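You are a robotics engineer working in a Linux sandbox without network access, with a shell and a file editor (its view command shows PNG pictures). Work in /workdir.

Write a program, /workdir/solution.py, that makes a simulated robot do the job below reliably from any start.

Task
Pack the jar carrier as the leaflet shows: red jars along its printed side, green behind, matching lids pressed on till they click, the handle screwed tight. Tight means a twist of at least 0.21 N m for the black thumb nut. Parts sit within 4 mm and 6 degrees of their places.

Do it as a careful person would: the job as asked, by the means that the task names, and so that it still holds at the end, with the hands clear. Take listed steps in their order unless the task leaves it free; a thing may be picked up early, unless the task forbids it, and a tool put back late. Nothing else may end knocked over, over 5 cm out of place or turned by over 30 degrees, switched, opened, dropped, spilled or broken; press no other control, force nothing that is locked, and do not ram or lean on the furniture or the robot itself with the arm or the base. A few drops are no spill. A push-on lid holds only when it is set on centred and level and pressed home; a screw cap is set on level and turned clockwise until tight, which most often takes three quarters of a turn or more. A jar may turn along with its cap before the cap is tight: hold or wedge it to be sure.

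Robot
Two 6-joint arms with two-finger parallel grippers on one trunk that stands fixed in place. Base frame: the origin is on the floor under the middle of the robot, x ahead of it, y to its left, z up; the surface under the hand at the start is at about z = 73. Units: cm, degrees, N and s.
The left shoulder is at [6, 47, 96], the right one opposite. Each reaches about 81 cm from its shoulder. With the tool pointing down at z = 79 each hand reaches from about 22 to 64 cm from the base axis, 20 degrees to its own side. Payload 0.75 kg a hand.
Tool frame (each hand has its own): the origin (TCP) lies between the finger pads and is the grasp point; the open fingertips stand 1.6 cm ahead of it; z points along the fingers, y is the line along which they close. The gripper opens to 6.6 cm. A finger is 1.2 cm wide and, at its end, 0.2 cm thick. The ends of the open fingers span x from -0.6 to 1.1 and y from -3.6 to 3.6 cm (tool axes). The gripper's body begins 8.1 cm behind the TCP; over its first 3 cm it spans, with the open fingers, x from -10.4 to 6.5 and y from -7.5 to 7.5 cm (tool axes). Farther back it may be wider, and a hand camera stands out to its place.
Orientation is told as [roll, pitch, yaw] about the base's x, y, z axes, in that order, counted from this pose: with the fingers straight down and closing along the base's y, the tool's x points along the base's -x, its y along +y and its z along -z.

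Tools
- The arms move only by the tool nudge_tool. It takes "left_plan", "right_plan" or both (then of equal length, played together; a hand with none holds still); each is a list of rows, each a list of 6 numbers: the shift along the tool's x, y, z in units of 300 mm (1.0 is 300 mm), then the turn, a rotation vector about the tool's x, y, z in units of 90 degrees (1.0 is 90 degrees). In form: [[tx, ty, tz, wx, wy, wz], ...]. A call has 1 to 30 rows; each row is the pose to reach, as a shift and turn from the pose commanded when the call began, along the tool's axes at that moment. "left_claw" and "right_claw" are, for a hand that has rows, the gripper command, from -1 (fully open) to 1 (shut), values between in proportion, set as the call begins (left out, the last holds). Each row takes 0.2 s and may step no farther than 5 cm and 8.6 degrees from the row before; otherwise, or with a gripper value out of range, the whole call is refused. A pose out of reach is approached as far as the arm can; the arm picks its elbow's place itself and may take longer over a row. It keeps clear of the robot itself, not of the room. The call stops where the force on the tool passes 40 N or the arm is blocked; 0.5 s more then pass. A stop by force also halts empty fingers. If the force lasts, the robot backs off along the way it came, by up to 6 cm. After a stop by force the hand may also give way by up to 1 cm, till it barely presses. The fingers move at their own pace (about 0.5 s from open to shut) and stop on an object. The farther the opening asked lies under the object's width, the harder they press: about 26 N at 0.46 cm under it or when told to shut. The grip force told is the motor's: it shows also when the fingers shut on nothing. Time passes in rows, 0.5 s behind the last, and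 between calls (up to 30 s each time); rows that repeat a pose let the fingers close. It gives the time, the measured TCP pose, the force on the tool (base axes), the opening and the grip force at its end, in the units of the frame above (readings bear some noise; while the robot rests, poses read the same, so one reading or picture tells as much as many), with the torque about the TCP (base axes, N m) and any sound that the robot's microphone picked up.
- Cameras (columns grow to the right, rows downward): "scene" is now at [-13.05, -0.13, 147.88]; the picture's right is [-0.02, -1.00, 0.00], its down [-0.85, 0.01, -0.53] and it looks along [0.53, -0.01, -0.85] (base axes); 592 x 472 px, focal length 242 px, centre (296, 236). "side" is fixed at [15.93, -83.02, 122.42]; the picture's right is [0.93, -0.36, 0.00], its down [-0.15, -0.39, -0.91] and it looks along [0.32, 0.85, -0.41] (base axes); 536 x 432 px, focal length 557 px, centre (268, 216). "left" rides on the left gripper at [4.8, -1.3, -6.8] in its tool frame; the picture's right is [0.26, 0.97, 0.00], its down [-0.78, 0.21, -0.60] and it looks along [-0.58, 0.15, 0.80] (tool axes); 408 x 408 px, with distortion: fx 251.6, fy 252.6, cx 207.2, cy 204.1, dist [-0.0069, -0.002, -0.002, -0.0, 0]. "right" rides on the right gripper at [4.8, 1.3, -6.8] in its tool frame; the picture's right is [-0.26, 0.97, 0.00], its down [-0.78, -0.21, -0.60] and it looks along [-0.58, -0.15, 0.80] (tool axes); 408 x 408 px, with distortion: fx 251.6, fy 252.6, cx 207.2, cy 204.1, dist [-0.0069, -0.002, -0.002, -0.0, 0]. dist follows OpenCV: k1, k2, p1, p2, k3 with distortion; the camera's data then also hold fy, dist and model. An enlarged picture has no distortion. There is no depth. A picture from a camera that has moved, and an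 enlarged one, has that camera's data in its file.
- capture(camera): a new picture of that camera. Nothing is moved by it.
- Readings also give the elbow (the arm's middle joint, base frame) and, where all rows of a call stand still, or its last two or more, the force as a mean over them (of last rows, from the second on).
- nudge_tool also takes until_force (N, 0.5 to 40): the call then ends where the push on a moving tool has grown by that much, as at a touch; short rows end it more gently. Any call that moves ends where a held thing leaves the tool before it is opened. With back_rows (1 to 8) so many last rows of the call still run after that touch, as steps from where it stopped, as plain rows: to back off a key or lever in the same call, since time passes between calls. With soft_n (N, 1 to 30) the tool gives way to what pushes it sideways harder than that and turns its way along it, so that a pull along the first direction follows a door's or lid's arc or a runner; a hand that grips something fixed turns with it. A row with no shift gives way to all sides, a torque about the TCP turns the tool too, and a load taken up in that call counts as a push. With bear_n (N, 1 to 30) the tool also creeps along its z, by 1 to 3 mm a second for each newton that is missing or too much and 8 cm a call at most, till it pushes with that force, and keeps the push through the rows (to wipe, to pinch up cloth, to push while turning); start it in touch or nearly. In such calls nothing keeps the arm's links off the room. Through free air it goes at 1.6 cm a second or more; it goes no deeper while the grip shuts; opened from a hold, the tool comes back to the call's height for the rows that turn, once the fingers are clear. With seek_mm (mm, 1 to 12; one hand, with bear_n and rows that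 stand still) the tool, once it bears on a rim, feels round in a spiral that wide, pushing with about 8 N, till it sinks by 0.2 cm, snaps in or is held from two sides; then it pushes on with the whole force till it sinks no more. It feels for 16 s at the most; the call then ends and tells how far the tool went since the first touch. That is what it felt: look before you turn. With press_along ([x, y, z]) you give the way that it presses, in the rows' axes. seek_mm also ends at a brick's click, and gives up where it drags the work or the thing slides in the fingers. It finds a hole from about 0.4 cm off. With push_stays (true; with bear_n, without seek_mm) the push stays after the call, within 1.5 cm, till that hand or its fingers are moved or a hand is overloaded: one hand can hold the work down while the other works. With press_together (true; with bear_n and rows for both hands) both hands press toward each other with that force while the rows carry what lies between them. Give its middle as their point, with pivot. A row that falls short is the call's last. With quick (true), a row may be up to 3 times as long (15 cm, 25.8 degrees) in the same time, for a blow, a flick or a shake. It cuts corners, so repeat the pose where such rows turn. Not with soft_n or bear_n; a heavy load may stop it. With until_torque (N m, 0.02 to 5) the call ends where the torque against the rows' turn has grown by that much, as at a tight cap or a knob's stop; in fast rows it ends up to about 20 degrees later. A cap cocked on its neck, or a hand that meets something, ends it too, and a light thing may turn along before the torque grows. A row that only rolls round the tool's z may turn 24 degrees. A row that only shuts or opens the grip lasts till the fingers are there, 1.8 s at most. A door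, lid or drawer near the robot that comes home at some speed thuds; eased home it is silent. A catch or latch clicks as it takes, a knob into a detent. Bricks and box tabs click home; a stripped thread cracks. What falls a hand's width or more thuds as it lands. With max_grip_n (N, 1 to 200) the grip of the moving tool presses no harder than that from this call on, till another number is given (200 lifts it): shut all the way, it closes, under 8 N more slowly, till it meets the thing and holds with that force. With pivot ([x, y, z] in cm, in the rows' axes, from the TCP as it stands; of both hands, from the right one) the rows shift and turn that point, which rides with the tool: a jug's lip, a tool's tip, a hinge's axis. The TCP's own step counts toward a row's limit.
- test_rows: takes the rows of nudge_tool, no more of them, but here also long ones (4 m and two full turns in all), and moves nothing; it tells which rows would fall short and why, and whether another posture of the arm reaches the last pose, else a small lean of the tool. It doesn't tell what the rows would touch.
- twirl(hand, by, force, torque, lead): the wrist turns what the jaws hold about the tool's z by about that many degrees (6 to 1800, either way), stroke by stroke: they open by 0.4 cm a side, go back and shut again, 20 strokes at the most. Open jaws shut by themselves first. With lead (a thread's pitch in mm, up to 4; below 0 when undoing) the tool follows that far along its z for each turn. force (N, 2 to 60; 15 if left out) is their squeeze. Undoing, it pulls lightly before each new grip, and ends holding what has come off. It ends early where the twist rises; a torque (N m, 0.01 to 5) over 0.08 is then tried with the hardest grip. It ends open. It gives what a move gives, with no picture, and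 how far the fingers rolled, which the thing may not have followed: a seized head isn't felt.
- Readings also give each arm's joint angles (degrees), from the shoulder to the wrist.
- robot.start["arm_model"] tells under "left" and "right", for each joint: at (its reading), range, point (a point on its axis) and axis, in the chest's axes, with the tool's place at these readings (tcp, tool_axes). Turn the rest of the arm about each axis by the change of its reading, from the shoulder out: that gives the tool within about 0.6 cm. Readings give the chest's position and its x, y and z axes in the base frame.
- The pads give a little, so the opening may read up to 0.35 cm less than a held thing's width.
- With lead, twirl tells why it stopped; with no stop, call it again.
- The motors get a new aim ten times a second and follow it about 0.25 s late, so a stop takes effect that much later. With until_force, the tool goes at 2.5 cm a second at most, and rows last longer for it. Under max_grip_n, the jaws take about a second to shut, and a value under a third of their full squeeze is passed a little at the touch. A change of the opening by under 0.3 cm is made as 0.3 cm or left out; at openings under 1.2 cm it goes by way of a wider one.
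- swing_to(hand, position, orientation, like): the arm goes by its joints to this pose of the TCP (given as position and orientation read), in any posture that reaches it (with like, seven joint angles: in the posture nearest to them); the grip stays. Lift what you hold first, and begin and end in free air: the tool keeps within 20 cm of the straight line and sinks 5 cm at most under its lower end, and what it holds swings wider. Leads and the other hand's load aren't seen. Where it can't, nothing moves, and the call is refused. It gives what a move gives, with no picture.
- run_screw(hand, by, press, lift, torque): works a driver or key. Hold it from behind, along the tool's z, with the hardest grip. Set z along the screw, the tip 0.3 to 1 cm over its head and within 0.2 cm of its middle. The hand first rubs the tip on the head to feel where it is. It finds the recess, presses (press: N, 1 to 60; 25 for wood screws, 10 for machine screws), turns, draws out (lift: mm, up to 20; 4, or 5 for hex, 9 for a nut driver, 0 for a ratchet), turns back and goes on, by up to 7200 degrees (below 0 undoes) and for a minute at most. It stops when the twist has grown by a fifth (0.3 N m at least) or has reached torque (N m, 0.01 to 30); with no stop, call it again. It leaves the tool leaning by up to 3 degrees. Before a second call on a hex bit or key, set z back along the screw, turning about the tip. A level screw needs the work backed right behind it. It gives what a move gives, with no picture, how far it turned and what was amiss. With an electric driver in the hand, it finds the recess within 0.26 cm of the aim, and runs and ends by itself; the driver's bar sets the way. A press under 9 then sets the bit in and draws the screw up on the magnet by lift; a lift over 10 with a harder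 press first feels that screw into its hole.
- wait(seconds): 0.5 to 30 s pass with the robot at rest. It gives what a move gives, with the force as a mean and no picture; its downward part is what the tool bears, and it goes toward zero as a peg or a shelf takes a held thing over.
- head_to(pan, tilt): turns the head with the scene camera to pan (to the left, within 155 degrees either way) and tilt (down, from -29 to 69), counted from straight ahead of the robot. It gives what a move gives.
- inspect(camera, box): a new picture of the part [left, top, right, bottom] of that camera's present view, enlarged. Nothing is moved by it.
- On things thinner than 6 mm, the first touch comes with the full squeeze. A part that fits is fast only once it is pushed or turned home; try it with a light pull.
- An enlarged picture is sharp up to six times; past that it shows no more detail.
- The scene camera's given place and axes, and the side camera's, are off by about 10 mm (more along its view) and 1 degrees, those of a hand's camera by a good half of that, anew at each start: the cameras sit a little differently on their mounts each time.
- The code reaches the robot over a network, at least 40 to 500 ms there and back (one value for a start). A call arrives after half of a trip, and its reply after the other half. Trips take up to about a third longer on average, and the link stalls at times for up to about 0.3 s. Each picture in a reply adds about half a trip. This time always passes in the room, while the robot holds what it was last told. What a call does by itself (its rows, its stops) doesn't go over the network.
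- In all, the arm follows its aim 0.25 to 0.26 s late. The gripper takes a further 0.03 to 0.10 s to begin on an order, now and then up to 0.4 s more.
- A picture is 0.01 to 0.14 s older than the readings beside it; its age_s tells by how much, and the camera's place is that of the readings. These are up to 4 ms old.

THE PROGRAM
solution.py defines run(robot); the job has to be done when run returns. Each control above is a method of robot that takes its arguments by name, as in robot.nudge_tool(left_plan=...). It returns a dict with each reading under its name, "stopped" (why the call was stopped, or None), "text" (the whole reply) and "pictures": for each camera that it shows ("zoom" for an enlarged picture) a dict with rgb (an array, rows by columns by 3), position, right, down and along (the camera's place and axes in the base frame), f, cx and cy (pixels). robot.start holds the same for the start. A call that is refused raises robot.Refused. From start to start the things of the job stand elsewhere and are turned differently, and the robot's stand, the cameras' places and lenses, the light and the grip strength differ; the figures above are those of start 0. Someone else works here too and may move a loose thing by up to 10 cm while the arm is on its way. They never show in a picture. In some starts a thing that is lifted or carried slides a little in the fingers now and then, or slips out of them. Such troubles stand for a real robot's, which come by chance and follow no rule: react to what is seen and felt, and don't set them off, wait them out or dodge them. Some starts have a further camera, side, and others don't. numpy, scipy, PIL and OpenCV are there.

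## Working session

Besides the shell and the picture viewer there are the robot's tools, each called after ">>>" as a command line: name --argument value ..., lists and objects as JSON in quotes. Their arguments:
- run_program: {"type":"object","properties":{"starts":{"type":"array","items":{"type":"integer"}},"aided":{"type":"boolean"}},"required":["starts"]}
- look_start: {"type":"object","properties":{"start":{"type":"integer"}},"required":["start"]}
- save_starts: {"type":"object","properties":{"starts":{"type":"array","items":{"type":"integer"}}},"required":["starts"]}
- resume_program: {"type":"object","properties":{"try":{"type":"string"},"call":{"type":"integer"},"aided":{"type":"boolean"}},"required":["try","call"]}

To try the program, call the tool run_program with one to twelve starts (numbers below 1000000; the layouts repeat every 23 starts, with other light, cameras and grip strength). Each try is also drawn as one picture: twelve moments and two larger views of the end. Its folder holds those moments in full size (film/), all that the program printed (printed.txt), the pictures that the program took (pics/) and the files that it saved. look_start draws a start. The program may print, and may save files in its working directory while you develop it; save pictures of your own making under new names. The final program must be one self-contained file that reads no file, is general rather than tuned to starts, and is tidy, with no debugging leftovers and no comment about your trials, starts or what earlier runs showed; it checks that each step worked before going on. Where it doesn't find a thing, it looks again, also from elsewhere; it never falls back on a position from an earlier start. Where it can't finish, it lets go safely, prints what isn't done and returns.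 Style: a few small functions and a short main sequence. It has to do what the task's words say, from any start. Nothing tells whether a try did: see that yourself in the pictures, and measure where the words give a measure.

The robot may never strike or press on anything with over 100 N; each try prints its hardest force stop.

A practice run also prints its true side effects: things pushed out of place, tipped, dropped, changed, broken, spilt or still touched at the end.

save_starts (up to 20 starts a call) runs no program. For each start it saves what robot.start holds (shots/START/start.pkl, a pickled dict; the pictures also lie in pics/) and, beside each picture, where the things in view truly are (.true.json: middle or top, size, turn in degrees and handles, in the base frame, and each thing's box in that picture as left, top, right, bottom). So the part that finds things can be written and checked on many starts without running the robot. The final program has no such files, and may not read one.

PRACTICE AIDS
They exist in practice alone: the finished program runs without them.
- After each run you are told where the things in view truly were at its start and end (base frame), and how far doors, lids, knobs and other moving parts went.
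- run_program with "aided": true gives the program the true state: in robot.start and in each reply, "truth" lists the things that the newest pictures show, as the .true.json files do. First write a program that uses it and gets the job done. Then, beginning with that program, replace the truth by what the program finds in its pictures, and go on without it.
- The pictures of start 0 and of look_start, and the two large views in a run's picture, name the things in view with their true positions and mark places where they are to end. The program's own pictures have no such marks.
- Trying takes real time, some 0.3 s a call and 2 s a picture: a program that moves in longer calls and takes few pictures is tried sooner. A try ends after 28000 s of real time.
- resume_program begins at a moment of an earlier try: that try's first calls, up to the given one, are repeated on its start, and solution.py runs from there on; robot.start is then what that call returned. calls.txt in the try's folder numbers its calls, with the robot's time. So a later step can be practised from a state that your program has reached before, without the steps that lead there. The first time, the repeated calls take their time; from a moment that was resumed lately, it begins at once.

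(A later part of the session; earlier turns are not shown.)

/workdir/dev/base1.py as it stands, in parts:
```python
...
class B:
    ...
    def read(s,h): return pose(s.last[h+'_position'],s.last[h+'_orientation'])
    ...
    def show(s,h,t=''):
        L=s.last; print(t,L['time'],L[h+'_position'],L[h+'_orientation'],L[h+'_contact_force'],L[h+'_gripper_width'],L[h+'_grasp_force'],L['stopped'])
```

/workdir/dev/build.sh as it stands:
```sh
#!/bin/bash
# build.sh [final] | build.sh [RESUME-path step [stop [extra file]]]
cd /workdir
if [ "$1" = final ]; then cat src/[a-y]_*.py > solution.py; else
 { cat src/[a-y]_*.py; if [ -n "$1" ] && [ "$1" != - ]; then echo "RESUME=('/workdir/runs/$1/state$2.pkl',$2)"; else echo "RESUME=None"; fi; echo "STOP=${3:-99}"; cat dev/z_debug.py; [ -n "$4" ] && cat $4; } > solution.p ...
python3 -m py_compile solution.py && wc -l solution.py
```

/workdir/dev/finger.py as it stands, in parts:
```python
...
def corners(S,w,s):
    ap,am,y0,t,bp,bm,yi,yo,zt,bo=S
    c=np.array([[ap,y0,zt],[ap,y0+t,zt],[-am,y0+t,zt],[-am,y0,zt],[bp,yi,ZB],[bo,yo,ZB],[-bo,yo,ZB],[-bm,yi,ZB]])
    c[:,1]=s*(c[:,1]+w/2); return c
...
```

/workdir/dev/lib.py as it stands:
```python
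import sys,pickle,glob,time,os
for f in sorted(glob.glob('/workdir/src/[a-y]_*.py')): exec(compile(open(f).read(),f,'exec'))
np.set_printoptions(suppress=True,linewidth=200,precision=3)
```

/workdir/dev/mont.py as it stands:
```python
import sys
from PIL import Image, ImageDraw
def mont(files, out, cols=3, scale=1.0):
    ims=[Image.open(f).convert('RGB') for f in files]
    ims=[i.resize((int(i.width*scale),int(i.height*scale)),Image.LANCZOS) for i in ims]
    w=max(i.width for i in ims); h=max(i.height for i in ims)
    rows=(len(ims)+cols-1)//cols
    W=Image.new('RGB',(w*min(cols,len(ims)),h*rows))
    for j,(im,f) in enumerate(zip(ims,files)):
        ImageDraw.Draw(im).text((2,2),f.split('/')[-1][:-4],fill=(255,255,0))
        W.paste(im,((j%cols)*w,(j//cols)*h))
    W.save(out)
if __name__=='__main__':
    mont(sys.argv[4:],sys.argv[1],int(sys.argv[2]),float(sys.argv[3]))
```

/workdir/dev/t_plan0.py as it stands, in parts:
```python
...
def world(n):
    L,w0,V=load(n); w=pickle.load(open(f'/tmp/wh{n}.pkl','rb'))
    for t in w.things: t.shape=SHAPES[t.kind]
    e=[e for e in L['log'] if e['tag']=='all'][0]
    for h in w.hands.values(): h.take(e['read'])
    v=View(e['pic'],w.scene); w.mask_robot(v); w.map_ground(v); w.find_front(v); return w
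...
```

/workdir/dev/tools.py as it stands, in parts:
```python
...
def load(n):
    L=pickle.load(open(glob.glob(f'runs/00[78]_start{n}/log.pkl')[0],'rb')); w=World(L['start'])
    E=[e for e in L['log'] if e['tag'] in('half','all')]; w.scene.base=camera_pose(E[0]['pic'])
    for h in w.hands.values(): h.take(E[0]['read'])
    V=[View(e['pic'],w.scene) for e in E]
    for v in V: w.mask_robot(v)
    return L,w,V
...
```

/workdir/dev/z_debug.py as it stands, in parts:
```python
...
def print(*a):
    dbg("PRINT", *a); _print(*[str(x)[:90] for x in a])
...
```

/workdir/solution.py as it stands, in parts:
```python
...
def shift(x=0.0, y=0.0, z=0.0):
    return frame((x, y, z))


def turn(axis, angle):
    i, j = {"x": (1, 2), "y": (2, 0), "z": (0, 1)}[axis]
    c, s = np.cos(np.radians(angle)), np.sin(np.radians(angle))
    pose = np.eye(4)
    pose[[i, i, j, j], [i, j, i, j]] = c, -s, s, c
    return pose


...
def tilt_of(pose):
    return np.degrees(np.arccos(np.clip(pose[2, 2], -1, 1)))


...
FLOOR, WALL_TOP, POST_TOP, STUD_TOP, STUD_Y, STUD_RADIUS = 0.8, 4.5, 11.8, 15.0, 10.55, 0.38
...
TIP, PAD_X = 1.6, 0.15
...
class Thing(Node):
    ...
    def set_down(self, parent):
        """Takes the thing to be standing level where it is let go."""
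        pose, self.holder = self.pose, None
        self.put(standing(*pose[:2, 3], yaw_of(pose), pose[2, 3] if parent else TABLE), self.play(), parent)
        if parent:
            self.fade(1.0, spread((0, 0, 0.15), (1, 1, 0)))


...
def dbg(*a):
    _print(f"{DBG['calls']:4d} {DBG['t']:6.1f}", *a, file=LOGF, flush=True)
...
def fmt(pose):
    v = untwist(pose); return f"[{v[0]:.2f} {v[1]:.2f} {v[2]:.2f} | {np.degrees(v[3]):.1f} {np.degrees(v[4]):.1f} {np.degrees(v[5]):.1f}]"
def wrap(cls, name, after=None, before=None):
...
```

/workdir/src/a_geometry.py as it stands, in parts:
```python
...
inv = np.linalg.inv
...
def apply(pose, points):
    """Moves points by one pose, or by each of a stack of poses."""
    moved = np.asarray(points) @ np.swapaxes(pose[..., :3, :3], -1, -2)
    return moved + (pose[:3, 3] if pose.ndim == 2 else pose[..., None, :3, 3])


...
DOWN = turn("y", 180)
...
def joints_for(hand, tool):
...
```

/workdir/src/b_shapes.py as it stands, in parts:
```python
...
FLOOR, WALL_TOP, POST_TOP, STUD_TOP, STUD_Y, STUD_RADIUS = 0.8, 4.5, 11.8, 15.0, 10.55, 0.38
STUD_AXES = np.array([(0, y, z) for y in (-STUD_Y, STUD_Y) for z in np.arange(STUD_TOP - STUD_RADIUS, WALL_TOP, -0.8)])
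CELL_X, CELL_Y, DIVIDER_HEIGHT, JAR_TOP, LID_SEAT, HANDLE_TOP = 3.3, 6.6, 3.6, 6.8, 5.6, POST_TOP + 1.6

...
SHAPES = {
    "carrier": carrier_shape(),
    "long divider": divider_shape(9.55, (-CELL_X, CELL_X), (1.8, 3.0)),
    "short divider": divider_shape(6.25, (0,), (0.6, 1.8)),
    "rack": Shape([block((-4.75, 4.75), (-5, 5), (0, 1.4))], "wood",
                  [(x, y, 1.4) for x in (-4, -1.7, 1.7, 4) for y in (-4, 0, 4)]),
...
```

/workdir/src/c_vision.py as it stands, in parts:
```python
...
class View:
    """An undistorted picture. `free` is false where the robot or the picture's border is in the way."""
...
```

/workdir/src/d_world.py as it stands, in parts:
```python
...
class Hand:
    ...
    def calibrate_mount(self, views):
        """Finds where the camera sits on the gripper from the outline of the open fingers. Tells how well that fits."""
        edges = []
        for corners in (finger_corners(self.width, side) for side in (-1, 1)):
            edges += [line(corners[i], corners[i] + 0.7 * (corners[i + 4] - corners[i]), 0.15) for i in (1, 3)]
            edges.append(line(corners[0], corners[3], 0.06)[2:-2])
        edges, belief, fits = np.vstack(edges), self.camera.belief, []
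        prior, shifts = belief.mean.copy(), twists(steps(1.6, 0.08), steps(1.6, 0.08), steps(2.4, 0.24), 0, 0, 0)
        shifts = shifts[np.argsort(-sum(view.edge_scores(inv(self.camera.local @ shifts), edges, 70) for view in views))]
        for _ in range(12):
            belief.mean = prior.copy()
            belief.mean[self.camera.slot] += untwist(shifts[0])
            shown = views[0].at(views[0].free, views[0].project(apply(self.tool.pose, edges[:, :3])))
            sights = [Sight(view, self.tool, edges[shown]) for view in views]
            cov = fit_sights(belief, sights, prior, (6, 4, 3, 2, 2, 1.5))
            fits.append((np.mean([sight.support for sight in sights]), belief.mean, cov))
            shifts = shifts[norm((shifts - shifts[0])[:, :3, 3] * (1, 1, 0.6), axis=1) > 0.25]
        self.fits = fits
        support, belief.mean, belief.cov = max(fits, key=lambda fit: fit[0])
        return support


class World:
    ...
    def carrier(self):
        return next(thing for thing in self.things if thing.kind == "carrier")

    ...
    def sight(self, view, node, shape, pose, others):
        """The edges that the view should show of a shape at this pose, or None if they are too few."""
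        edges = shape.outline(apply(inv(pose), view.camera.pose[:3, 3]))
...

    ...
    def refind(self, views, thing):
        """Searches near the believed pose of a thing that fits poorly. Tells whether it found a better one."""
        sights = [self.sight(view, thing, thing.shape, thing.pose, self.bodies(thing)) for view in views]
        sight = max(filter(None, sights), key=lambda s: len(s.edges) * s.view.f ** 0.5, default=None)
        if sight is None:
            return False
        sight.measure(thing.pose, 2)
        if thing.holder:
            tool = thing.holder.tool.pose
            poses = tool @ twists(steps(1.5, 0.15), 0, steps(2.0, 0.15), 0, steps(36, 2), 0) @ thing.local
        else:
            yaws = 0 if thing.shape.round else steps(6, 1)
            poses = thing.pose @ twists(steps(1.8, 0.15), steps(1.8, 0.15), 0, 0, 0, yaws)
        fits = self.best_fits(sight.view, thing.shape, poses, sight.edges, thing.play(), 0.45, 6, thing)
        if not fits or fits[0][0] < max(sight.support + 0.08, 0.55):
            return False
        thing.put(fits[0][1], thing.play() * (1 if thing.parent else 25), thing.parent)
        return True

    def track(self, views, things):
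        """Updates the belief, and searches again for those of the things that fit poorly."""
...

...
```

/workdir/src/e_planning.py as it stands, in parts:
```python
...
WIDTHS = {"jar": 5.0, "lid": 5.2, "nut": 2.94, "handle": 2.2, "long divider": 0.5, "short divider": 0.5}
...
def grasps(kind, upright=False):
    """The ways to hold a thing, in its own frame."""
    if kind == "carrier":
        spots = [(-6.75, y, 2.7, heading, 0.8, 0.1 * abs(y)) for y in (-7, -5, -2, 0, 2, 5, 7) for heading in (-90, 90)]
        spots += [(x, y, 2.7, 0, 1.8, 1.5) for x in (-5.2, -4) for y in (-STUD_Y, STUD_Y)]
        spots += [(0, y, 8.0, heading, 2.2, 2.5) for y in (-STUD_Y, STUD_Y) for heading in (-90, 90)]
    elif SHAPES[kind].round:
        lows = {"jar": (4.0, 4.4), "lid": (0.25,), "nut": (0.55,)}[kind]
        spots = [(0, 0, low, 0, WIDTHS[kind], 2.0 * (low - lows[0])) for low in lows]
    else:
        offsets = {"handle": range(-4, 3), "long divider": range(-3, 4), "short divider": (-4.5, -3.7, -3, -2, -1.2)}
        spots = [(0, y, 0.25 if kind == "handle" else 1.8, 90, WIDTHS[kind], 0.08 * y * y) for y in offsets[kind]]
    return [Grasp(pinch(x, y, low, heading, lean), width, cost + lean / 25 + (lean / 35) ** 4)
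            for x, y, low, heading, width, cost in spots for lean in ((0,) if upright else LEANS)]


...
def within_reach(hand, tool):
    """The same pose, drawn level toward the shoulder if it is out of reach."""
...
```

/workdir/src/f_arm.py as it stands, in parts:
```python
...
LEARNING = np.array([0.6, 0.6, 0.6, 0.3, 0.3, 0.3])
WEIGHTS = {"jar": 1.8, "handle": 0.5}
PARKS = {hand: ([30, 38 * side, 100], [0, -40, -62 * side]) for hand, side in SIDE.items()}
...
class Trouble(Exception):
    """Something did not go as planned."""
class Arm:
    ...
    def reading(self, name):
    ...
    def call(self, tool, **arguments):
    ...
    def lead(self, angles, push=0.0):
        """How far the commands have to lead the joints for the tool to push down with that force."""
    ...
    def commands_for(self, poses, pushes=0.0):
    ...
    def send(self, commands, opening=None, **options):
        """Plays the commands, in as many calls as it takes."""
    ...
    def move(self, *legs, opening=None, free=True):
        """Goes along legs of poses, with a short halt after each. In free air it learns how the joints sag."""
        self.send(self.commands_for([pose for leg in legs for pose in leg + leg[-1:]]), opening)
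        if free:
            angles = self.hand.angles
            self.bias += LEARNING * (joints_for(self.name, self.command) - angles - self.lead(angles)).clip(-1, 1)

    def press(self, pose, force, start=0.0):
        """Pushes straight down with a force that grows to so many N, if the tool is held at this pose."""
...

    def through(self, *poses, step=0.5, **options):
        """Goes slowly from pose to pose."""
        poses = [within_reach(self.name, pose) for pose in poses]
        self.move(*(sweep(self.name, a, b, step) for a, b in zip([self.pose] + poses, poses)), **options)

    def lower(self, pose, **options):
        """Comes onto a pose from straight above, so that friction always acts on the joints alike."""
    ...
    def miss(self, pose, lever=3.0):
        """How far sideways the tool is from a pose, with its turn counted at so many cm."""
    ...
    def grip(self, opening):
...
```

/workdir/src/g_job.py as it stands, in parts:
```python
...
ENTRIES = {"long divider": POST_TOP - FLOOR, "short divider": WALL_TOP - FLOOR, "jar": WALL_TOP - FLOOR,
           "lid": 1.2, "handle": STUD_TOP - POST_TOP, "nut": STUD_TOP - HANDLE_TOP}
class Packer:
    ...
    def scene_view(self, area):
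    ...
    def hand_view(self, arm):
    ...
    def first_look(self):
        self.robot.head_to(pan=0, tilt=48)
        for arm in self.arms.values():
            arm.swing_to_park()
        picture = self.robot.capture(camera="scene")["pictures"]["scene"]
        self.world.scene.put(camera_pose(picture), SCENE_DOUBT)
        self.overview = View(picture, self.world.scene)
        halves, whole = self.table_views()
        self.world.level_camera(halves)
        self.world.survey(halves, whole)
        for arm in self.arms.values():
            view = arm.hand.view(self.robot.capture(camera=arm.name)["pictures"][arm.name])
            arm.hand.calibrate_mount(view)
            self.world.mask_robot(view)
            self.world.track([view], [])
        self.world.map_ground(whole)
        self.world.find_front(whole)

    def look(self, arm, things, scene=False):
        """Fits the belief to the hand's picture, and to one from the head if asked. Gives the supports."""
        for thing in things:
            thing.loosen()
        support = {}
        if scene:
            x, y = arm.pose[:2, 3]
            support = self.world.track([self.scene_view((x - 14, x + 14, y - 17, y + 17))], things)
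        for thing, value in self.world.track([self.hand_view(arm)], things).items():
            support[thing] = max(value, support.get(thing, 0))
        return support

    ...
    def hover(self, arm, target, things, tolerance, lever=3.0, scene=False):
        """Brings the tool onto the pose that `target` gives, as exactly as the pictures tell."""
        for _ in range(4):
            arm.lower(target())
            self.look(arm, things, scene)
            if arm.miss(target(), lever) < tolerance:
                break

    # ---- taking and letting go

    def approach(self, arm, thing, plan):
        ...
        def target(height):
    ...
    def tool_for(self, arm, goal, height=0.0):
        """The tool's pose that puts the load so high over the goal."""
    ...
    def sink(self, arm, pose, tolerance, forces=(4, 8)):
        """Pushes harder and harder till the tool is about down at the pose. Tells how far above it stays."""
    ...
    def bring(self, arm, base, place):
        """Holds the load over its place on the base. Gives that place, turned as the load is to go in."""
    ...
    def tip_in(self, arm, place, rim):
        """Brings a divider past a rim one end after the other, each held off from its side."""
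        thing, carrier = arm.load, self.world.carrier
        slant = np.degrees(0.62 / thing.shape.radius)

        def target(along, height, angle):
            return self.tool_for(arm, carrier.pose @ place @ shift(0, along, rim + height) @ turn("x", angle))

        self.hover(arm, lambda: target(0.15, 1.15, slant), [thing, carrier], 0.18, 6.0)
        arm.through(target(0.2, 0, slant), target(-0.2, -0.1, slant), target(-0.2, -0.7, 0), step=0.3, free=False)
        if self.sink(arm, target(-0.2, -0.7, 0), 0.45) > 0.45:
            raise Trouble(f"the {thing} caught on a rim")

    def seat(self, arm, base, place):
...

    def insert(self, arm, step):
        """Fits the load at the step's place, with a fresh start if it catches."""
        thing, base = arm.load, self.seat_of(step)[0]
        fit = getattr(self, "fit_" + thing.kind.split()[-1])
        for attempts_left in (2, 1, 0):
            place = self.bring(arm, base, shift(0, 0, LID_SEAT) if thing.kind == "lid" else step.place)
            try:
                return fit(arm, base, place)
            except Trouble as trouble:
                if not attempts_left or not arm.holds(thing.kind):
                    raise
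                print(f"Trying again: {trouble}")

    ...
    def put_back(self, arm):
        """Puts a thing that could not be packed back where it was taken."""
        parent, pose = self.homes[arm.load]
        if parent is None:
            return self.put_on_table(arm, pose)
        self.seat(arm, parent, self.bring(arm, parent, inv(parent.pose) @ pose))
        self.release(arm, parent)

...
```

```bash
cd /workdir; python3 - <<'E'
def sub(f,*pairs):
    s=open(f).read()
    for a,b in zip(pairs[::2],pairs[1::2]):
        assert s.count(a)==1,(f,a,s.count(a)); s=s.replace(a,b)
    open(f,'w').write(s)
open('dev/sub.py','w').write('''def sub(f,*pairs):
    f='/workdir/'+f; s=open(f).read()
    for a,b in zip(pairs[::2],pairs[1::2]):
        assert s.count(a)==1,(f,a,s.count(a)); s=s.replace(a,b)
    open(f,'w').write(s)
def between(f,a,b,new):
    f='/workdir/'+f; s=open(f).read(); assert s.count(a)==1,(a,s.count(a)); i=s.index(a); j=s.index(b,i+1) if b else len(s); open(f,'w').write(s[:i]+new+s[j:])
''')
sub('src/b_shapes.py','6.8, 5.6, POST_TOP','6.8, 5.75, POST_TOP')
sub('src/d_world.py','        self.fits = fits\n','','for _ in range(12):\n            belief.mean','for _ in range(20):\n            belief.mean',
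 'max(sight.support + 0.08, 0.55)','max(sight.support + 0.08, 0.7 if thing.holder else 0.6)')
sub('src/f_arm.py','''            self.bias += LEARNING * (joints_for(self.name, self.command) - angles - self.lead(angles)).clip(-1, 1)
''','''            error = joints_for(self.name, self.command) - angles - self.lead(angles)
            self.bias = np.clip(self.bias + LEARNING * error.clip(-1, 1), -MOST_BIAS, MOST_BIAS)
''','WEIGHTS = {','MOST_BIAS = np.array([0.8, 1.2, 2.5, 0.5, 1.0, 0.6])\nWEIGHTS = {')
sub('src/g_job.py','''            arm.hand.calibrate_mount(view)
''','''            arm.hand.calibrate_mount([view, View(self.robot.start["pictures"][arm.name], arm.hand.camera)])
''','''        for thing, value in self.world.track([self.hand_view(arm)], things).items():
''','''        doubtful = [thing for thing in things if support.get(thing, 0) < 0.8 and (thing.shape.round or not thing.holder)]
        for thing, value in self.world.track([self.hand_view(arm)], doubtful).items():
''','''            self.look(arm, things, scene)
            if arm.miss(target(), lever) < tolerance:
                break
''','''            self.look(arm, things, scene)
            if arm.miss(target(), lever) < tolerance:
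                break
            if arm.miss(target(), lever) > 1.6:
                raise Trouble(f"the {things[0]} has shifted")
''','''        self.hover(arm, lambda: target(0.15, 1.15, slant), [thing, carrier], 0.18, 6.0)
        arm.through(target(0.2, 0, slant), target(-0.2, -0.1, slant), target(-0.2, -0.7, 0), step=0.3, free=False)
        if self.sink(arm, target(-0.2, -0.7, 0), 0.45) > 0.45:
            raise Trouble(f"the {thing} caught on a rim")
''','''        self.hover(arm, lambda: target(0.15, 1.15, slant), [thing, carrier], 0.18, 6.0, scene=True)
        arm.through(target(0.2, 0, slant), target(-0.2, -0.1, slant), target(-0.2, -0.8, 0), step=0.3, free=False)
        self.sink(arm, target(-0.2, -0.8, 0), 0.4)
        self.look(arm, [thing], scene=True)
        if apply(inv(carrier.pose @ place) @ thing.pose, thing.shape.corners[::2])[:, 2].max() > rim - 0.15:
            raise Trouble(f"the {thing} caught on a rim")
''','''        self.seat(arm, parent, self.bring(arm, parent, inv(parent.pose) @ pose))
''','''        place = self.bring(arm, parent, inv(parent.pose) @ pose)
        self.hover(arm, lambda: self.tool_for(arm, parent.pose @ place, 1.5), [arm.load, parent], 0.15, 6.0, scene=True)
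        self.seat(arm, parent, place)
''')
E
python3 - <<'E'
exec(open('/workdir/dev/lib.py').read())
print(SHAPES['long divider'].corners[::2])
E
for s in 10 9 1 0 7; do grep "STEP 15" runs/014_start$s/log.txt; tail -2 runs/014_start$s/calls.txt | cut -c1-100; done
```

```text
[[-0.25 -9.55  0.  ]
 [-0.25  9.55  0.  ]
 [ 0.25 -9.55  0.  ]
 [ 0.25  9.55  0.  ]]
 388  684.3 STEP 15  handle
387 684.5 s inspect
388 685.0 s capture
 405  689.0 STEP 15  handle
404 689.2 s inspect
405 689.6 s capture
 460  868.9 STEP 15  handle
459 869.2 s inspect
460 869.7 s capture
 484  766.7 STEP 15  handle
483 766.8 s inspect
484 767.1 s capture
 536 1052.0 STEP 15  handle
535 1052.2 s inspect
536 1052.8 s capture
```

```bash
cd /workdir; python3 - <<'E'
exec(open('dev/sub.py').read())
sub('src/f_arm.py','''    def through(self,''','''    def rub(self, pose, force, radius):
        """Feels round a pose in a spiral that wide, pushing down with that force."""
        shares = np.linspace(0, 1, 30)
        spiral = [shift(*(radius * share * turn("z", 1080 * share)[:2, 0])) @ pose for share in shares]
        self.send(self.commands_for([within_reach(self.name, pose) for pose in spiral], force))

    def through(self,''')
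sub('src/e_planning.py','spots = [(0, 0, low, 0, WIDTHS[kind]','spots = [(-PAD_X * (kind == "nut"), 0, low, 0, WIDTHS[kind]')
sub('src/g_job.py','''    def insert(self, arm, step):''','''    def threaded(self, arm, place):
        """How far the studs stand in the held handle's holes, by what the pictures show."""
        self.look(arm, [arm.load, self.world.carrier], scene=True)
        holes = apply(inv(self.world.carrier.pose) @ arm.load.pose, [(0, y, 0) for y in (-STUD_Y, STUD_Y)])
        return STUD_TOP - holes[:, 2]

    def fit_handle(self, arm, base, place):
        def target(height):
            return self.tool_for(arm, base.pose @ place, ENTRIES["handle"] + height)

        self.hover(arm, lambda: target(0.6), [arm.load, base], 0.12, STUD_Y, scene=True)
        arm.lower(target(0), free=False)
        for radius in (0, 0.3, 0.55):
            if radius:
                arm.rub(target(0), 5, radius)
            arm.press(target(0), 6, 5 if radius else 0)
            if self.threaded(arm, place).min() > 0.25:
                return self.seat(arm, base, place)
        raise Trouble("the handle did not find the studs")

    def insert(self, arm, step):''')
open('dev/x_nut.py','w').write('''
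def _thr(p, r, st, arm, place):
    c = p.world.carrier; dbg("  THREADED", r, "ends", apply(inv(c.pose) @ arm.load.pose, [(0, y, 0) for y in (-STUD_Y, STUD_Y)]).ravel())
wrap(Packer, "threaded", _thr)
wrap(Arm, "rub", lambda arm, r, st, tgt, *a: dbg(f" rub {a} err {arm.pose[:3, 3] - tgt[:3, 3]} F {arm.reading('contact_force')}"))
def note(p, arm, tag):
    q = apply(inv(p.world.carrier.pose), arm.pose[:3, 3])
    dbg("  NOTE", tag, "tcp", q, "tilt", round(180 - tilt_of(arm.pose), 1), "q6", arm.reading("joint angles")[-1], "F", arm.reading("contact_force"), "T", arm.reading("wrist_torque"), "w", arm.hand.width, "g", arm.reading("grasp_force"))
def shot(p, arm, tag):
    x, y = arm.pose[:2, 3]; v = p.scene_view((x + 3, x + 17, y - 7, y + 7)); cv2.imwrite(f"x_{arm.name}_{tag}_s.jpg", v.rgb[..., ::-1])
    cv2.imwrite(f"x_{arm.name}_{tag}_h.jpg", p.hand_view(arm).rgb[..., ::-1])
def fit_nut(self, arm, base, place):
    self.hover(arm, lambda: self.tool_for(arm, base.pose @ place, ENTRIES["nut"] + 0.6), [arm.load, base], 0.12, scene=True)
    pose = self.tool_for(arm, base.pose @ place, ENTRIES["nut"]); note(self, arm, "hover"); dbg(fmt(arm.load.local))
    arm.lower(pose, free=False); note(self, arm, "lowered")
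    arm.press(pose, 4); note(self, arm, "pressed"); shot(self, arm, "a")
    nut = pose @ arm.load.local
    for k in range(3):
        arm.send(arm.commands_for([nut @ turn("z", -a) @ inv(arm.load.local) for a in np.arange(40 * k + 5, 40 * k + 41, 5)], 4)); note(self, arm, "turned")
    shot(self, arm, "b")
    arm.load.set_down(base); arm.load = None
    for k in range(4):
        r = arm.call("twirl", hand=arm.name, by=720, lead=1.25, torque=0.28); note(self, arm, "twirl"); shot(self, arm, f"c{k}")
    raise SystemError("done")
Packer.fit_nut = fit_nut
''')
E
python3 - <<'E'
import pickle
s=pickle.load(open('/workdir/shots/0/start.pkl','rb')); print([j['range'] for j in s['arm_model']['left']['joints']] if 'joints' in s['arm_model']['left'] else s['arm_model']['left'])
E
dev/build.sh - 0 99 dev/x_nut.py; python3 dev/smoke.py 9 | tail -3;  dev/build.sh 014_start10 15 99 dev/x_nut.py; grep -n "RESUME" solution.py | head -3
```

```text
{'at': [50.31, 8.54, 0.0, 84.74, 0.16, 87.89, 50.17], 'range': [[-175.0, 175.0], [-104.0, 70.0], [0.0, 0.0], [2.0, 178.0], [-175.0, 175.0], [-105.0, 126.0], [-175.0, 175.0]], 'point': [[6.0, 47.0, -4.8], [6.0, 47.0, 0.0], [6.0, 47.0, 0.0], [12.61, 39.04, 28.78], [25.36, 23.68, 27.64], [31.73, 15.99, 27.07], [31.58, 16.14, 16.59]], 'axis': [[0.0, 0.0, -1.0], [0.7695, 0.6387, 0.0], [0.0, 0.0, 0.0], [0.7695, 0.6387, 0.0], [-0.6376, 0.7682, 0.0572], [0.7694, 0.6388, -0.0027], [0.0151, -0.0139, 0.9998]], 'slides': [False, False, False, False, False, False, False], 'tcp': [31.44, 16.27, 7.1], 'tool_axes': [[-0.9999, 0.0014, 0.0143], [0.0016, 0.9999, 0.0139], [-0.0143, 0.0139, -0.9998]]}
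1999 solution.py
SystemError: done
calls 366 sim 348.0 real 39
1999 solution.py
1867:RESUME=('/workdir/runs/014_start10/state15.pkl',15)
1964:        if RESUME:
1967:            load_state(p, RESUME[0]); resumed(p, RESUME[1])
```

>>> resume_program --try "014_start10" --call 388 --aided true

```text
start 10: the program ran to its end; ended at 832 s after 70 calls; force stops 0; side effects: pc nut1 is still touched; picture: runs/015_start10/film.png
truly, at the start (base frame, cm): jar carrier middle [54.3, -1.5, 80.5], turned -91.0 degrees; long divider middle [45.0, -28.3, 75.4], turned -91.0 degrees; short divider middle [38.0, -28.1, 75.4], turned -91.0 degrees; short divider middle [41.5, -28.2, 75.4], turned -91.0 degrees; smooth paste jar middle [40.0, 3.4, 76.4], turned -57.0 degrees; smooth paste jar middle [50.4, 16.6, 76.4], turned 114.0 degrees; smooth paste jar middle [60.5, 14.6, 76.4], turned -95.0 degrees; crunchy paste jar middle [39.9, 23.9, 76.4], turned -95.0 degrees; crunchy paste jar middle [50.4, 25.7, 76.4], turned -91.0 degrees; crunchy paste jar middle [63.1, 25.2, 76.4], turned 177.0 degrees; carrier handle middle [53.0, 31.5, 73.8], turned 0.0 degrees; red jar lid middle [55.5, -17.5, 73.7], turned -91.0 degrees; red jar lid middle [51.9, -27.2, 73.7], turned -92.0 degrees; red jar lid middle [51.9, -35.7, 73.7], turned -100.0 degrees; green jar lid middle [62.5, -18.3, 73.7], turned -90.0 degrees; green jar lid middle [60.6, -26.9, 73.7], turned -88.0 degrees
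truly, at the end (base frame, cm): jar carrier middle [41.2, -0.8, 80.5], turned -91.0 degrees; long divider middle [41.1, -0.9, 75.6], turned -91.0 degrees; short divider middle [41.2, 2.4, 75.6], turned 179.0 degrees; short divider middle [41.1, -4.2, 75.6], turned 179.0 degrees; smooth paste jar middle [38.0, 5.7, 77.2], turned 32.0 degrees; smooth paste jar middle [38.0, -0.8, 77.2], turned 99.0 degrees; smooth paste jar middle [37.9, -7.4, 77.2], turned -110.0 degrees; crunchy paste jar middle [44.8, 5.6, 77.2], turned -81.0 degrees; crunchy paste jar middle [44.6, -0.8, 77.2], turned -138.0 degrees; crunchy paste jar middle [44.4, -7.7, 77.2], turned 115.0 degrees; carrier handle middle [41.2, -0.8, 85.6], turned -91.0 degrees; red jar lid middle [38.0, -0.8, 80.3], turned -77.0 degrees; red jar lid middle [37.9, -7.4, 80.3], turned -153.0 degrees; red jar lid middle [38.0, 5.7, 80.3], turned 17.0 degrees; green jar lid middle [44.6, -0.8, 80.3], turned -77.0 degrees; green jar lid middle [44.4, -7.7, 80.3], turned -45.0 degrees
SystemError: done
calls 458 sim 831.0 real 233
```

```bash
cd /workdir; awk '/BRING/{f=1} f' runs/015_start10/log.txt | grep -v "TRUE" | cut -c1-330
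```

```text
 398  702.6 BRING carrier [ 0.   0.  11.8]
 399  708.6  move l [7, 17] to [41.37 -0.3  92.42] lean 15 err [-0.01 -0.09  0.07] 0.4 dq [ 0.01  0.06 -0.21 -0.21  0.03  0.3 ] F [-3.8, 4.1, -0.9] w 2.09
 400  708.6   look#5 scene mean 0.91 n18 handle 0.97 d[0.12 0.21 0.08] tilt 0.9; carrier 0.93 d[-0.    0.01  0.  ] 
 401  708.6   look#6 left mean 0.80 n3  
 401  708.6 FIT_HANDLE carrier [ 0.   0.  11.8]
 402  712.1  move l [1, 4] to [41.32 -0.47 90.45] lean 14 err [0.06 0.09 0.01] 0.3 dq [ 0.06 -0.24  0.43  0.11 -0.31 -0.11] F [-0.7, 0.4, -0.2] w 2.09
 403  712.1   look#7 scene mean 0.91 n18 handle 0.97 d[ 0.03 -0.01 -0.02] tilt 0.5; carrier 0.94 d[-0. -0.  0.] 
 404  712.1   look#8 left mean 0.85 n4  
 405  715.1  move l [2, 2] to [41.32 -0.47 90.47] lean 14 err [ 0.07 -0.1   0.08] 0.2 dq [ 0.    0.58 -1.24  0.02  0.85 -0.04] F [0.2, 0.7, 0.7] w 2.09
 406  715.1   look#9 scene mean 0.92 n18 handle 0.95 d[0.03 0.02 0.02] tilt 0.3; carrier 0.93 d[-0. -0.  0.] 
 407  715.1   look#10 left mean 0.75 n4  
 408  717.9  move l [1, 2] to [41.32 -0.48 90.44] lean 14 err [-0.16  0.01 -0.12] 0.3 dq [-0.1  -0.08  0.36 -0.02 -0.07  0.2 ] F [0.2, 0.2, -0.4] w 2.09
 409  717.9   look#11 scene mean 0.92 n18 handle 0.98 d[0.02 0.   0.  ] tilt 0.2; carrier 0.92 d[-0.01  0.    0.  ] 
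 410  717.9   look#12 left mean 0.79 n4  
 411  720.6  move l [1, 2] to [41.31 -0.48 89.83] lean 14 err [-0.13 -0.1   0.09] 0.4 dq [-0.16 -0.19  0.2   0.   -0.19  0.24] F [-1.4, 1.3, 0.3] w 2.09
 412  722.1  press l 6 err [ 0.02  0.12 -0.45] 0.3 dq [ 0.05  0.15  0.53  0.13 -0.42  0.04] F [0.9, -0.9, 0.5] T [0.02, 0.05, -0.04] w 2.09
 413  722.1   look#13 scene mean 0.91 n18 handle 0.98 d[ 0.03 -0.01  0.  ] tilt 0.4; carrier 0.93 d[-0.  0.  0.] 
 414  722.1   look#14 left mean 0.77 n5  
 414  722.1   THREADED [0.59 0.39] ends [  0.12  10.67  14.41   0.1  -10.43  14.61]
 414  722.1 SEAT carrier [ 0.   0.  11.8]
 415  725.5  move l [7] to [41.31 -0.48 86.62] lean 14 err [ 0.12 -0.01  0.26] 0.5 dq [ 0.05 -0.35  0.2   0.08 -0.32  0.05] F [0.7, -0.4, 1.2] w 2.09
 416  726.7  press l 3 err [ 0.09  0.05 -0.05] 0.1 dq [ 0.06  0.02  0.04  0.1  -0.11  0.1 ] F [-2.6, 3.8, 1.5] T [-0.21, -0.06, 0.1] w 2.09
 417  727.8  press l 1.5 err [0.01 0.   0.  ] 0.2 dq [ 0.01  0.17 -0.34  0.    0.32  0.08] F [-3.5, 4.9, 0.5] T [-0.13, 0.0, 0.06] w 2.09
 417  727.8 RELEASE carrier
 418  729.3  grip l (3.09,) w 3.12 f 0.0 F [-4.2, 4.2, 0.3]
 419  731.0  move l [4] to [41.36 -0.39 89.48] lean 13 err [-0.02 -0.   -0.14] 0.3 dq [-0.    0.06  0.15 -0.05 -0.17  0.37] F [-0.2, -0.4, -1.9] w 3.12
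 420  731.0   look#15 scene mean 0.91 n18 handle 0.95 d[ 0.08 -0.01 -0.09] 
 421  731.0   look#16 left mean 0.84 n6  
 421  731.0    FAULTS [0.17 0.26 0.23 0.22 0.35 0.17 0.26 0.29 0.17 0.21 0.37 0.26 0.31 0.23 0.19 0.38]
 421  731.0 STEP 16  nut
 421  731.0 PICK nut left at [34.36 13.52] cost 1.6 lean 0 tcp [-0.    0.    2.15]
 422  735.4  move l [1, 4, 4] to [34.36 13.52 78.4 ] lean 0 err [0.06 0.19 0.11] 0.6 dq [ 0.17 -0.36  0.42  0.15 -0.21 -0.49] F [0.3, -0.1, 1.3] w 4.29
 423  735.4   look#17 scene mean 0.96 n6 nut -1.00 d[-0. -0.  0.] 
 424  735.4   look#18 left mean 0.76 n3 nut 0.74 d[ 0.04 -0.06 -0.04] 
 425  738.7  move l [1, 3] to [34.33 13.51 76.8 ] lean 0 err [-0.04 -0.04 -0.09] 0.6 dq [-0.04  0.04  0.14 -0.11 -0.33  0.61] F [0.4, -0.9, 0.4] w 4.29
 426  738.7   look#19 left mean 0.64 n3 nut 0.69 d[-0.01  0.02 -0.  ] LOW red lid:0.43
 427  742.5  move l [1, 3] to [34.32 13.52 75.15] lean 0 err [-0.07 -0.05  0.02] 0.4 dq [-0.12 -0.08  0.1  -0.02 -0.12  0.26] F [0.0, 0.1, 1.4] w 4.29
 428  744.0  grip l (0,) w 2.89 f 29.9 F [0.3, 0.3, 1.5]
 428  744.0 BRING carrier [ 0.   10.55 13.4 ]
 429  747.2  move l [6, 4] to [41.89  9.05 92.7 ] lean 0 err [-0.05 -0.05  0.03] 0.2 dq [-0.04 -0.13  0.17 -0.09 -0.19 -0.2 ] F [-3.9, 3.5, 0.1] w 2.89
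 430  747.2   look#20 scene mean 0.95 n14 nut -1.00 d[-0. -0.  0.] tilt 0.2; carrier 0.95 d[-0.  0.  0.] 
 431  747.2   look#21 left mean 0.84 n9 nut 0.66 d[-0.   -0.02  0.03] tilt 1.3 
 432  751.2  move l [2, 4] to [41.89  9.12 90.76] lean 2 err [ 0.06 -0.07  0.26] 0.3 dq [ 0.03 -0.15 -0.23 -0.09  0.07 -0.08] F [0.1, -0.1, 1.2] w 2.89
 433  751.2   look#22 scene mean 0.94 n14 nut -1.00 d[-0.  0.  0.] tilt 0.4; carrier 0.96 d[ 0. -0.  0.] 
 434  751.2   look#23 left mean 0.80 n9 nut 0.63 d[-0.    0.03  0.01] tilt 0.6 
 435  754.1  move l [1, 2] to [41.89  9.13 90.75] lean 3 err [-0.01 -0.04  0.  ] 0.2 dq [ 0.02  0.02 -0.04 -0.18 -0.02  0.04] F [-0.4, -0.6, 0.2] w 2.89
 436  754.1   look#24 scene mean 0.95 n14 nut -1.00 d[-0. -0.  0.] tilt 0.2; carrier 0.96 d[-0.  0.  0.] 
 437  754.1   look#25 left mean 0.81 n9 nut 0.66 d[-0.    0.01 -0.01] tilt 0.5 
 437  754.1   NOTE hover tcp [ 0.08 10.55 17.69] tilt 2.8 q6 -51.2 F [-0.4, -0.6, 0.2] T [-0.05, 0.01, 0.03] w 2.89 g 30.6
 437  754.1 [0.06 -0.01 2.13 | -0.0 -176.8 -0.3]
 438  757.1  move l [1, 2] to [41.89  9.15 90.16] lean 3 err [-0.06 -0.07  0.07] 0.1 dq [-0.11 -0.05 -0.06  0.04  0.06 -0.18] F [0.9, -0.7, 1.1] w 2.89
 438  757.1   NOTE lowered tcp [-0.05 10.54 17.21] tilt 3.3 q6 -51.4 F [0.9, -0.7, 1.1] T [0.07, 0.03, 0.0] w 2.89 g 30.4
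 439  758.4  press l 4 err [-0.13  0.06 -0.43] 0.3 dq [-0.06  0.18  0.51  0.   -0.39 -0.18] F [1.0, -0.8, 1.4] T [-0.03, -0.02, 0.01] w 2.89
 439  758.4   NOTE pressed tcp [-0.12 10.66 16.71] tilt 3.1 q6 -51.5 F [1.0, -0.8, 1.4] T [-0.03, -0.02, 0.01] w 2.89 g 29.7
 442  761.3   NOTE turned tcp [-0.06 10.64 16.61] tilt 3.4 q6 -92.3 F [-2.3, 1.4, 0.1] T [-0.02, -0.1, 0.01] w 2.89 g 30.3
 443  763.6   NOTE turned tcp [-0.02 10.6  16.51] tilt 3.4 q6 -131.5 F [-3.8, 3.4, -1.6] T [-0.02, -0.01, 0.04] w 2.89 g 30.1
 444  765.9   NOTE turned tcp [-0.07 10.57 16.5 ] tilt 3.7 q6 -170.6 F [-3.4, 3.6, -1.1] T [-0.06, -0.03, 0.04] w 2.89 g 29.9
 447  822.6    TEXT twirl fingers rolled: 225.0 | strokes: 4 | stopped: the grip shut on nothing
 447  822.6   NOTE twirl tcp [ 0.22 10.3  17.53] tilt 4.0 q6 -98.1 F [-1.7, 2.0, 0.5] T [-0.02, 0.0, -0.01] w 0.0 g 22.6
 450  825.4    TEXT twirl fingers rolled: 0.0 | strokes: 0 | stopped: the jaws are shut, and hold nothing
 450  825.4   NOTE twirl tcp [ 0.22 10.3  17.53] tilt 4.0 q6 -98.1 F [-1.4, 1.8, 0.1] T [-0.04, -0.02, -0.02] w 0.0 g 23.3
 453  828.2    TEXT twirl fingers rolled: 0.0 | strokes: 0 | stopped: the jaws are shut, and hold nothing
 453  828.2   NOTE twirl tcp [ 0.22 10.29 17.53] tilt 4.0 q6 -98.0 F [-1.5, 1.1, 0.5] T [-0.05, 0.03, -0.04] w 0.0 g 23.0
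 456  831.0    TEXT twirl fingers rolled: 0.0 | strokes: 0 | stopped: the jaws are shut, and hold nothing
 456  831.0   NOTE twirl tcp [ 0.23 10.29 17.53] tilt 4.0 q6 -98.0 F [-0.9, 1.8, 0.8] T [-0.02, 0.02, 0.01] w 0.0 g 23.1
 458  831.0 Traceback (most recent call last): / File "solution.py", line 1967, in run / load_state(p, RESUME[0]); resumed(p, RESUME[1]) / File "solution.py", line 1974, in resumed / for number in range(k, len(STEPS)): p.achieve(number) / File "solution.py", line 1853, in achieve / self.pack(STEPS[number:]) / File "solution.py",
 458  831.0 PRINT SystemError: done
 458  831.0 PRINT calls 458 sim 831.0 real 233
```

```bash
cd /workdir; R=runs/015_start10; python3 dev/mont.py /tmp/m.png 4 0.9 $R/x_left_a_s.jpg $R/x_left_b_s.jpg $R/x_left_c0_s.jpg $R/o019_left.jpg $R/x_left_a_h.jpg $R/x_left_b_h.jpg $R/x_left_c0_h.jpg $R/o025_left.jpg; python3 -c "
import cv2; im=cv2.imread('/tmp/m.png'); print(im.shape)"
```

```text
(1468, 2936, 3)
```

View /tmp/m.png

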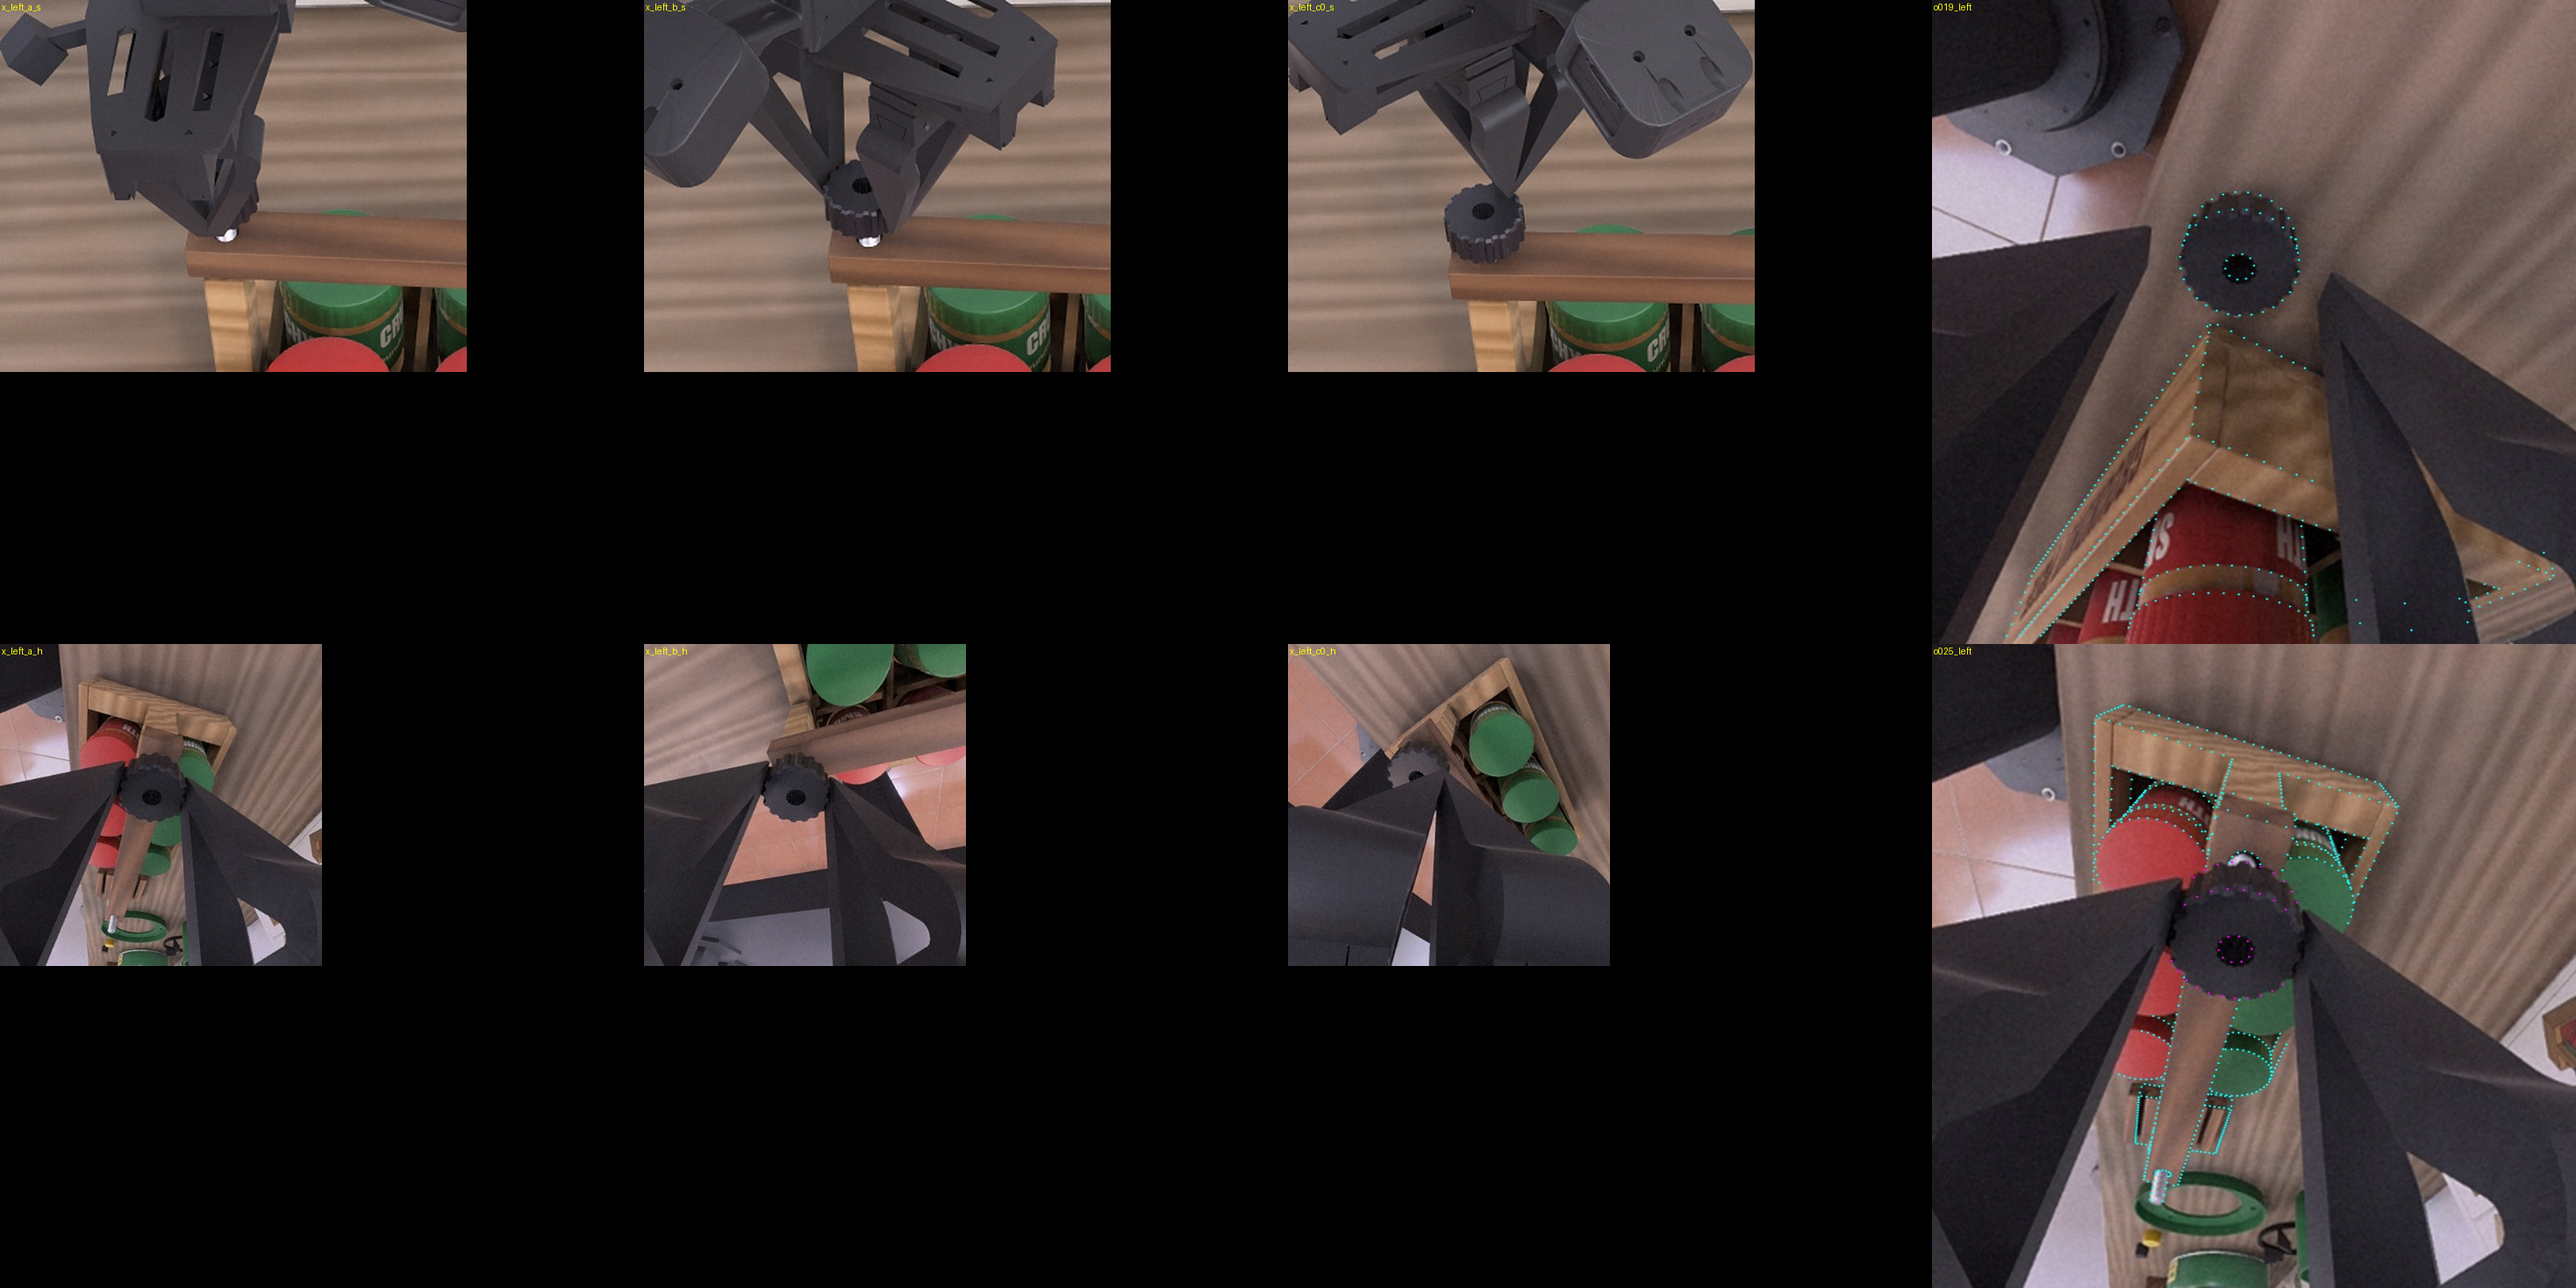

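```bash
cd /workdir; python3 - <<'E'
exec(open('dev/sub.py').read())
between('dev/x_nut.py','def fit_nut(self','Packer.fit_nut =','''def fit_nut(self, arm, base, place):
    def target(height, angle=0):
        return base.pose @ place @ shift(0, 0, height + 2.15) @ turn("z", -angle) @ DOWN
    self.hover(arm, lambda: target(ENTRIES["nut"] + 0.6), [arm.load, base], 0.12, scene=True)
    note(self, arm, "hover"); dbg(fmt(arm.load.local))
    arm.through(target(0.2), step=0.25, free=False); note(self, arm, "lowered")
    h = lambda: apply(inv(base.pose @ place), arm.pose[:3, 3])[2] - 2.15
    arm.press(target(h()), 4); note(self, arm, "pressed")
    arm.press(target(h()), 4, 4); note(self, arm, "pressed"); shot(self, arm, "a")
    arm.load.set_down(base); arm.load = None
    a0 = 0
    for stroke in range(5):
        for k in range(2):
            try:
                arm.send(arm.commands_for([target(h(), a) for a in np.arange(a0 + 50 * k + 5, a0 + 50 * k + 51, 5)], 3), until_torque=0.15)
            except Trouble as t:
                note(self, arm, "stopped"); shot(self, arm, "b")
                r = arm.call("twirl", hand=arm.name, by=60, lead=1.25, torque=0.28); note(self, arm, "twirl"); shot(self, arm, "c"); raise SystemError("done")
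            note(self, arm, f"turned {stroke}")
        z = h(); arm.press(target(z, a0 + 100), 0, 3); arm.grip(3.9); note(self, arm, "open")
        arm.through(target(z + 0.1, a0), step=3); arm.lower(target(z - 0.05, a0)); self.look(arm, [base]); note(self, arm, "back"); shot(self, arm, f"s{stroke}")
        arm.grip(0)
    raise SystemError("done")
''')
E
dev/build.sh - 0 99 dev/x_nut.py; python3 dev/smoke.py 9 | tail -2;  dev/build.sh 015_start10 16 99 dev/x_nut.py; head -3 runs/015_start10/calls.txt; grep -n -A1 "^421" runs/015_start10/calls.txt
```

```text
2009 solution.py
SystemError: done
calls 395 sim 377.0 real 38
2009 solution.py
1 1.2 s head_to
2 3.8 s swing_to
3 6.5 s swing_to
421:421 731.8 s capture
422-422 735.4 s nudge_tool
```

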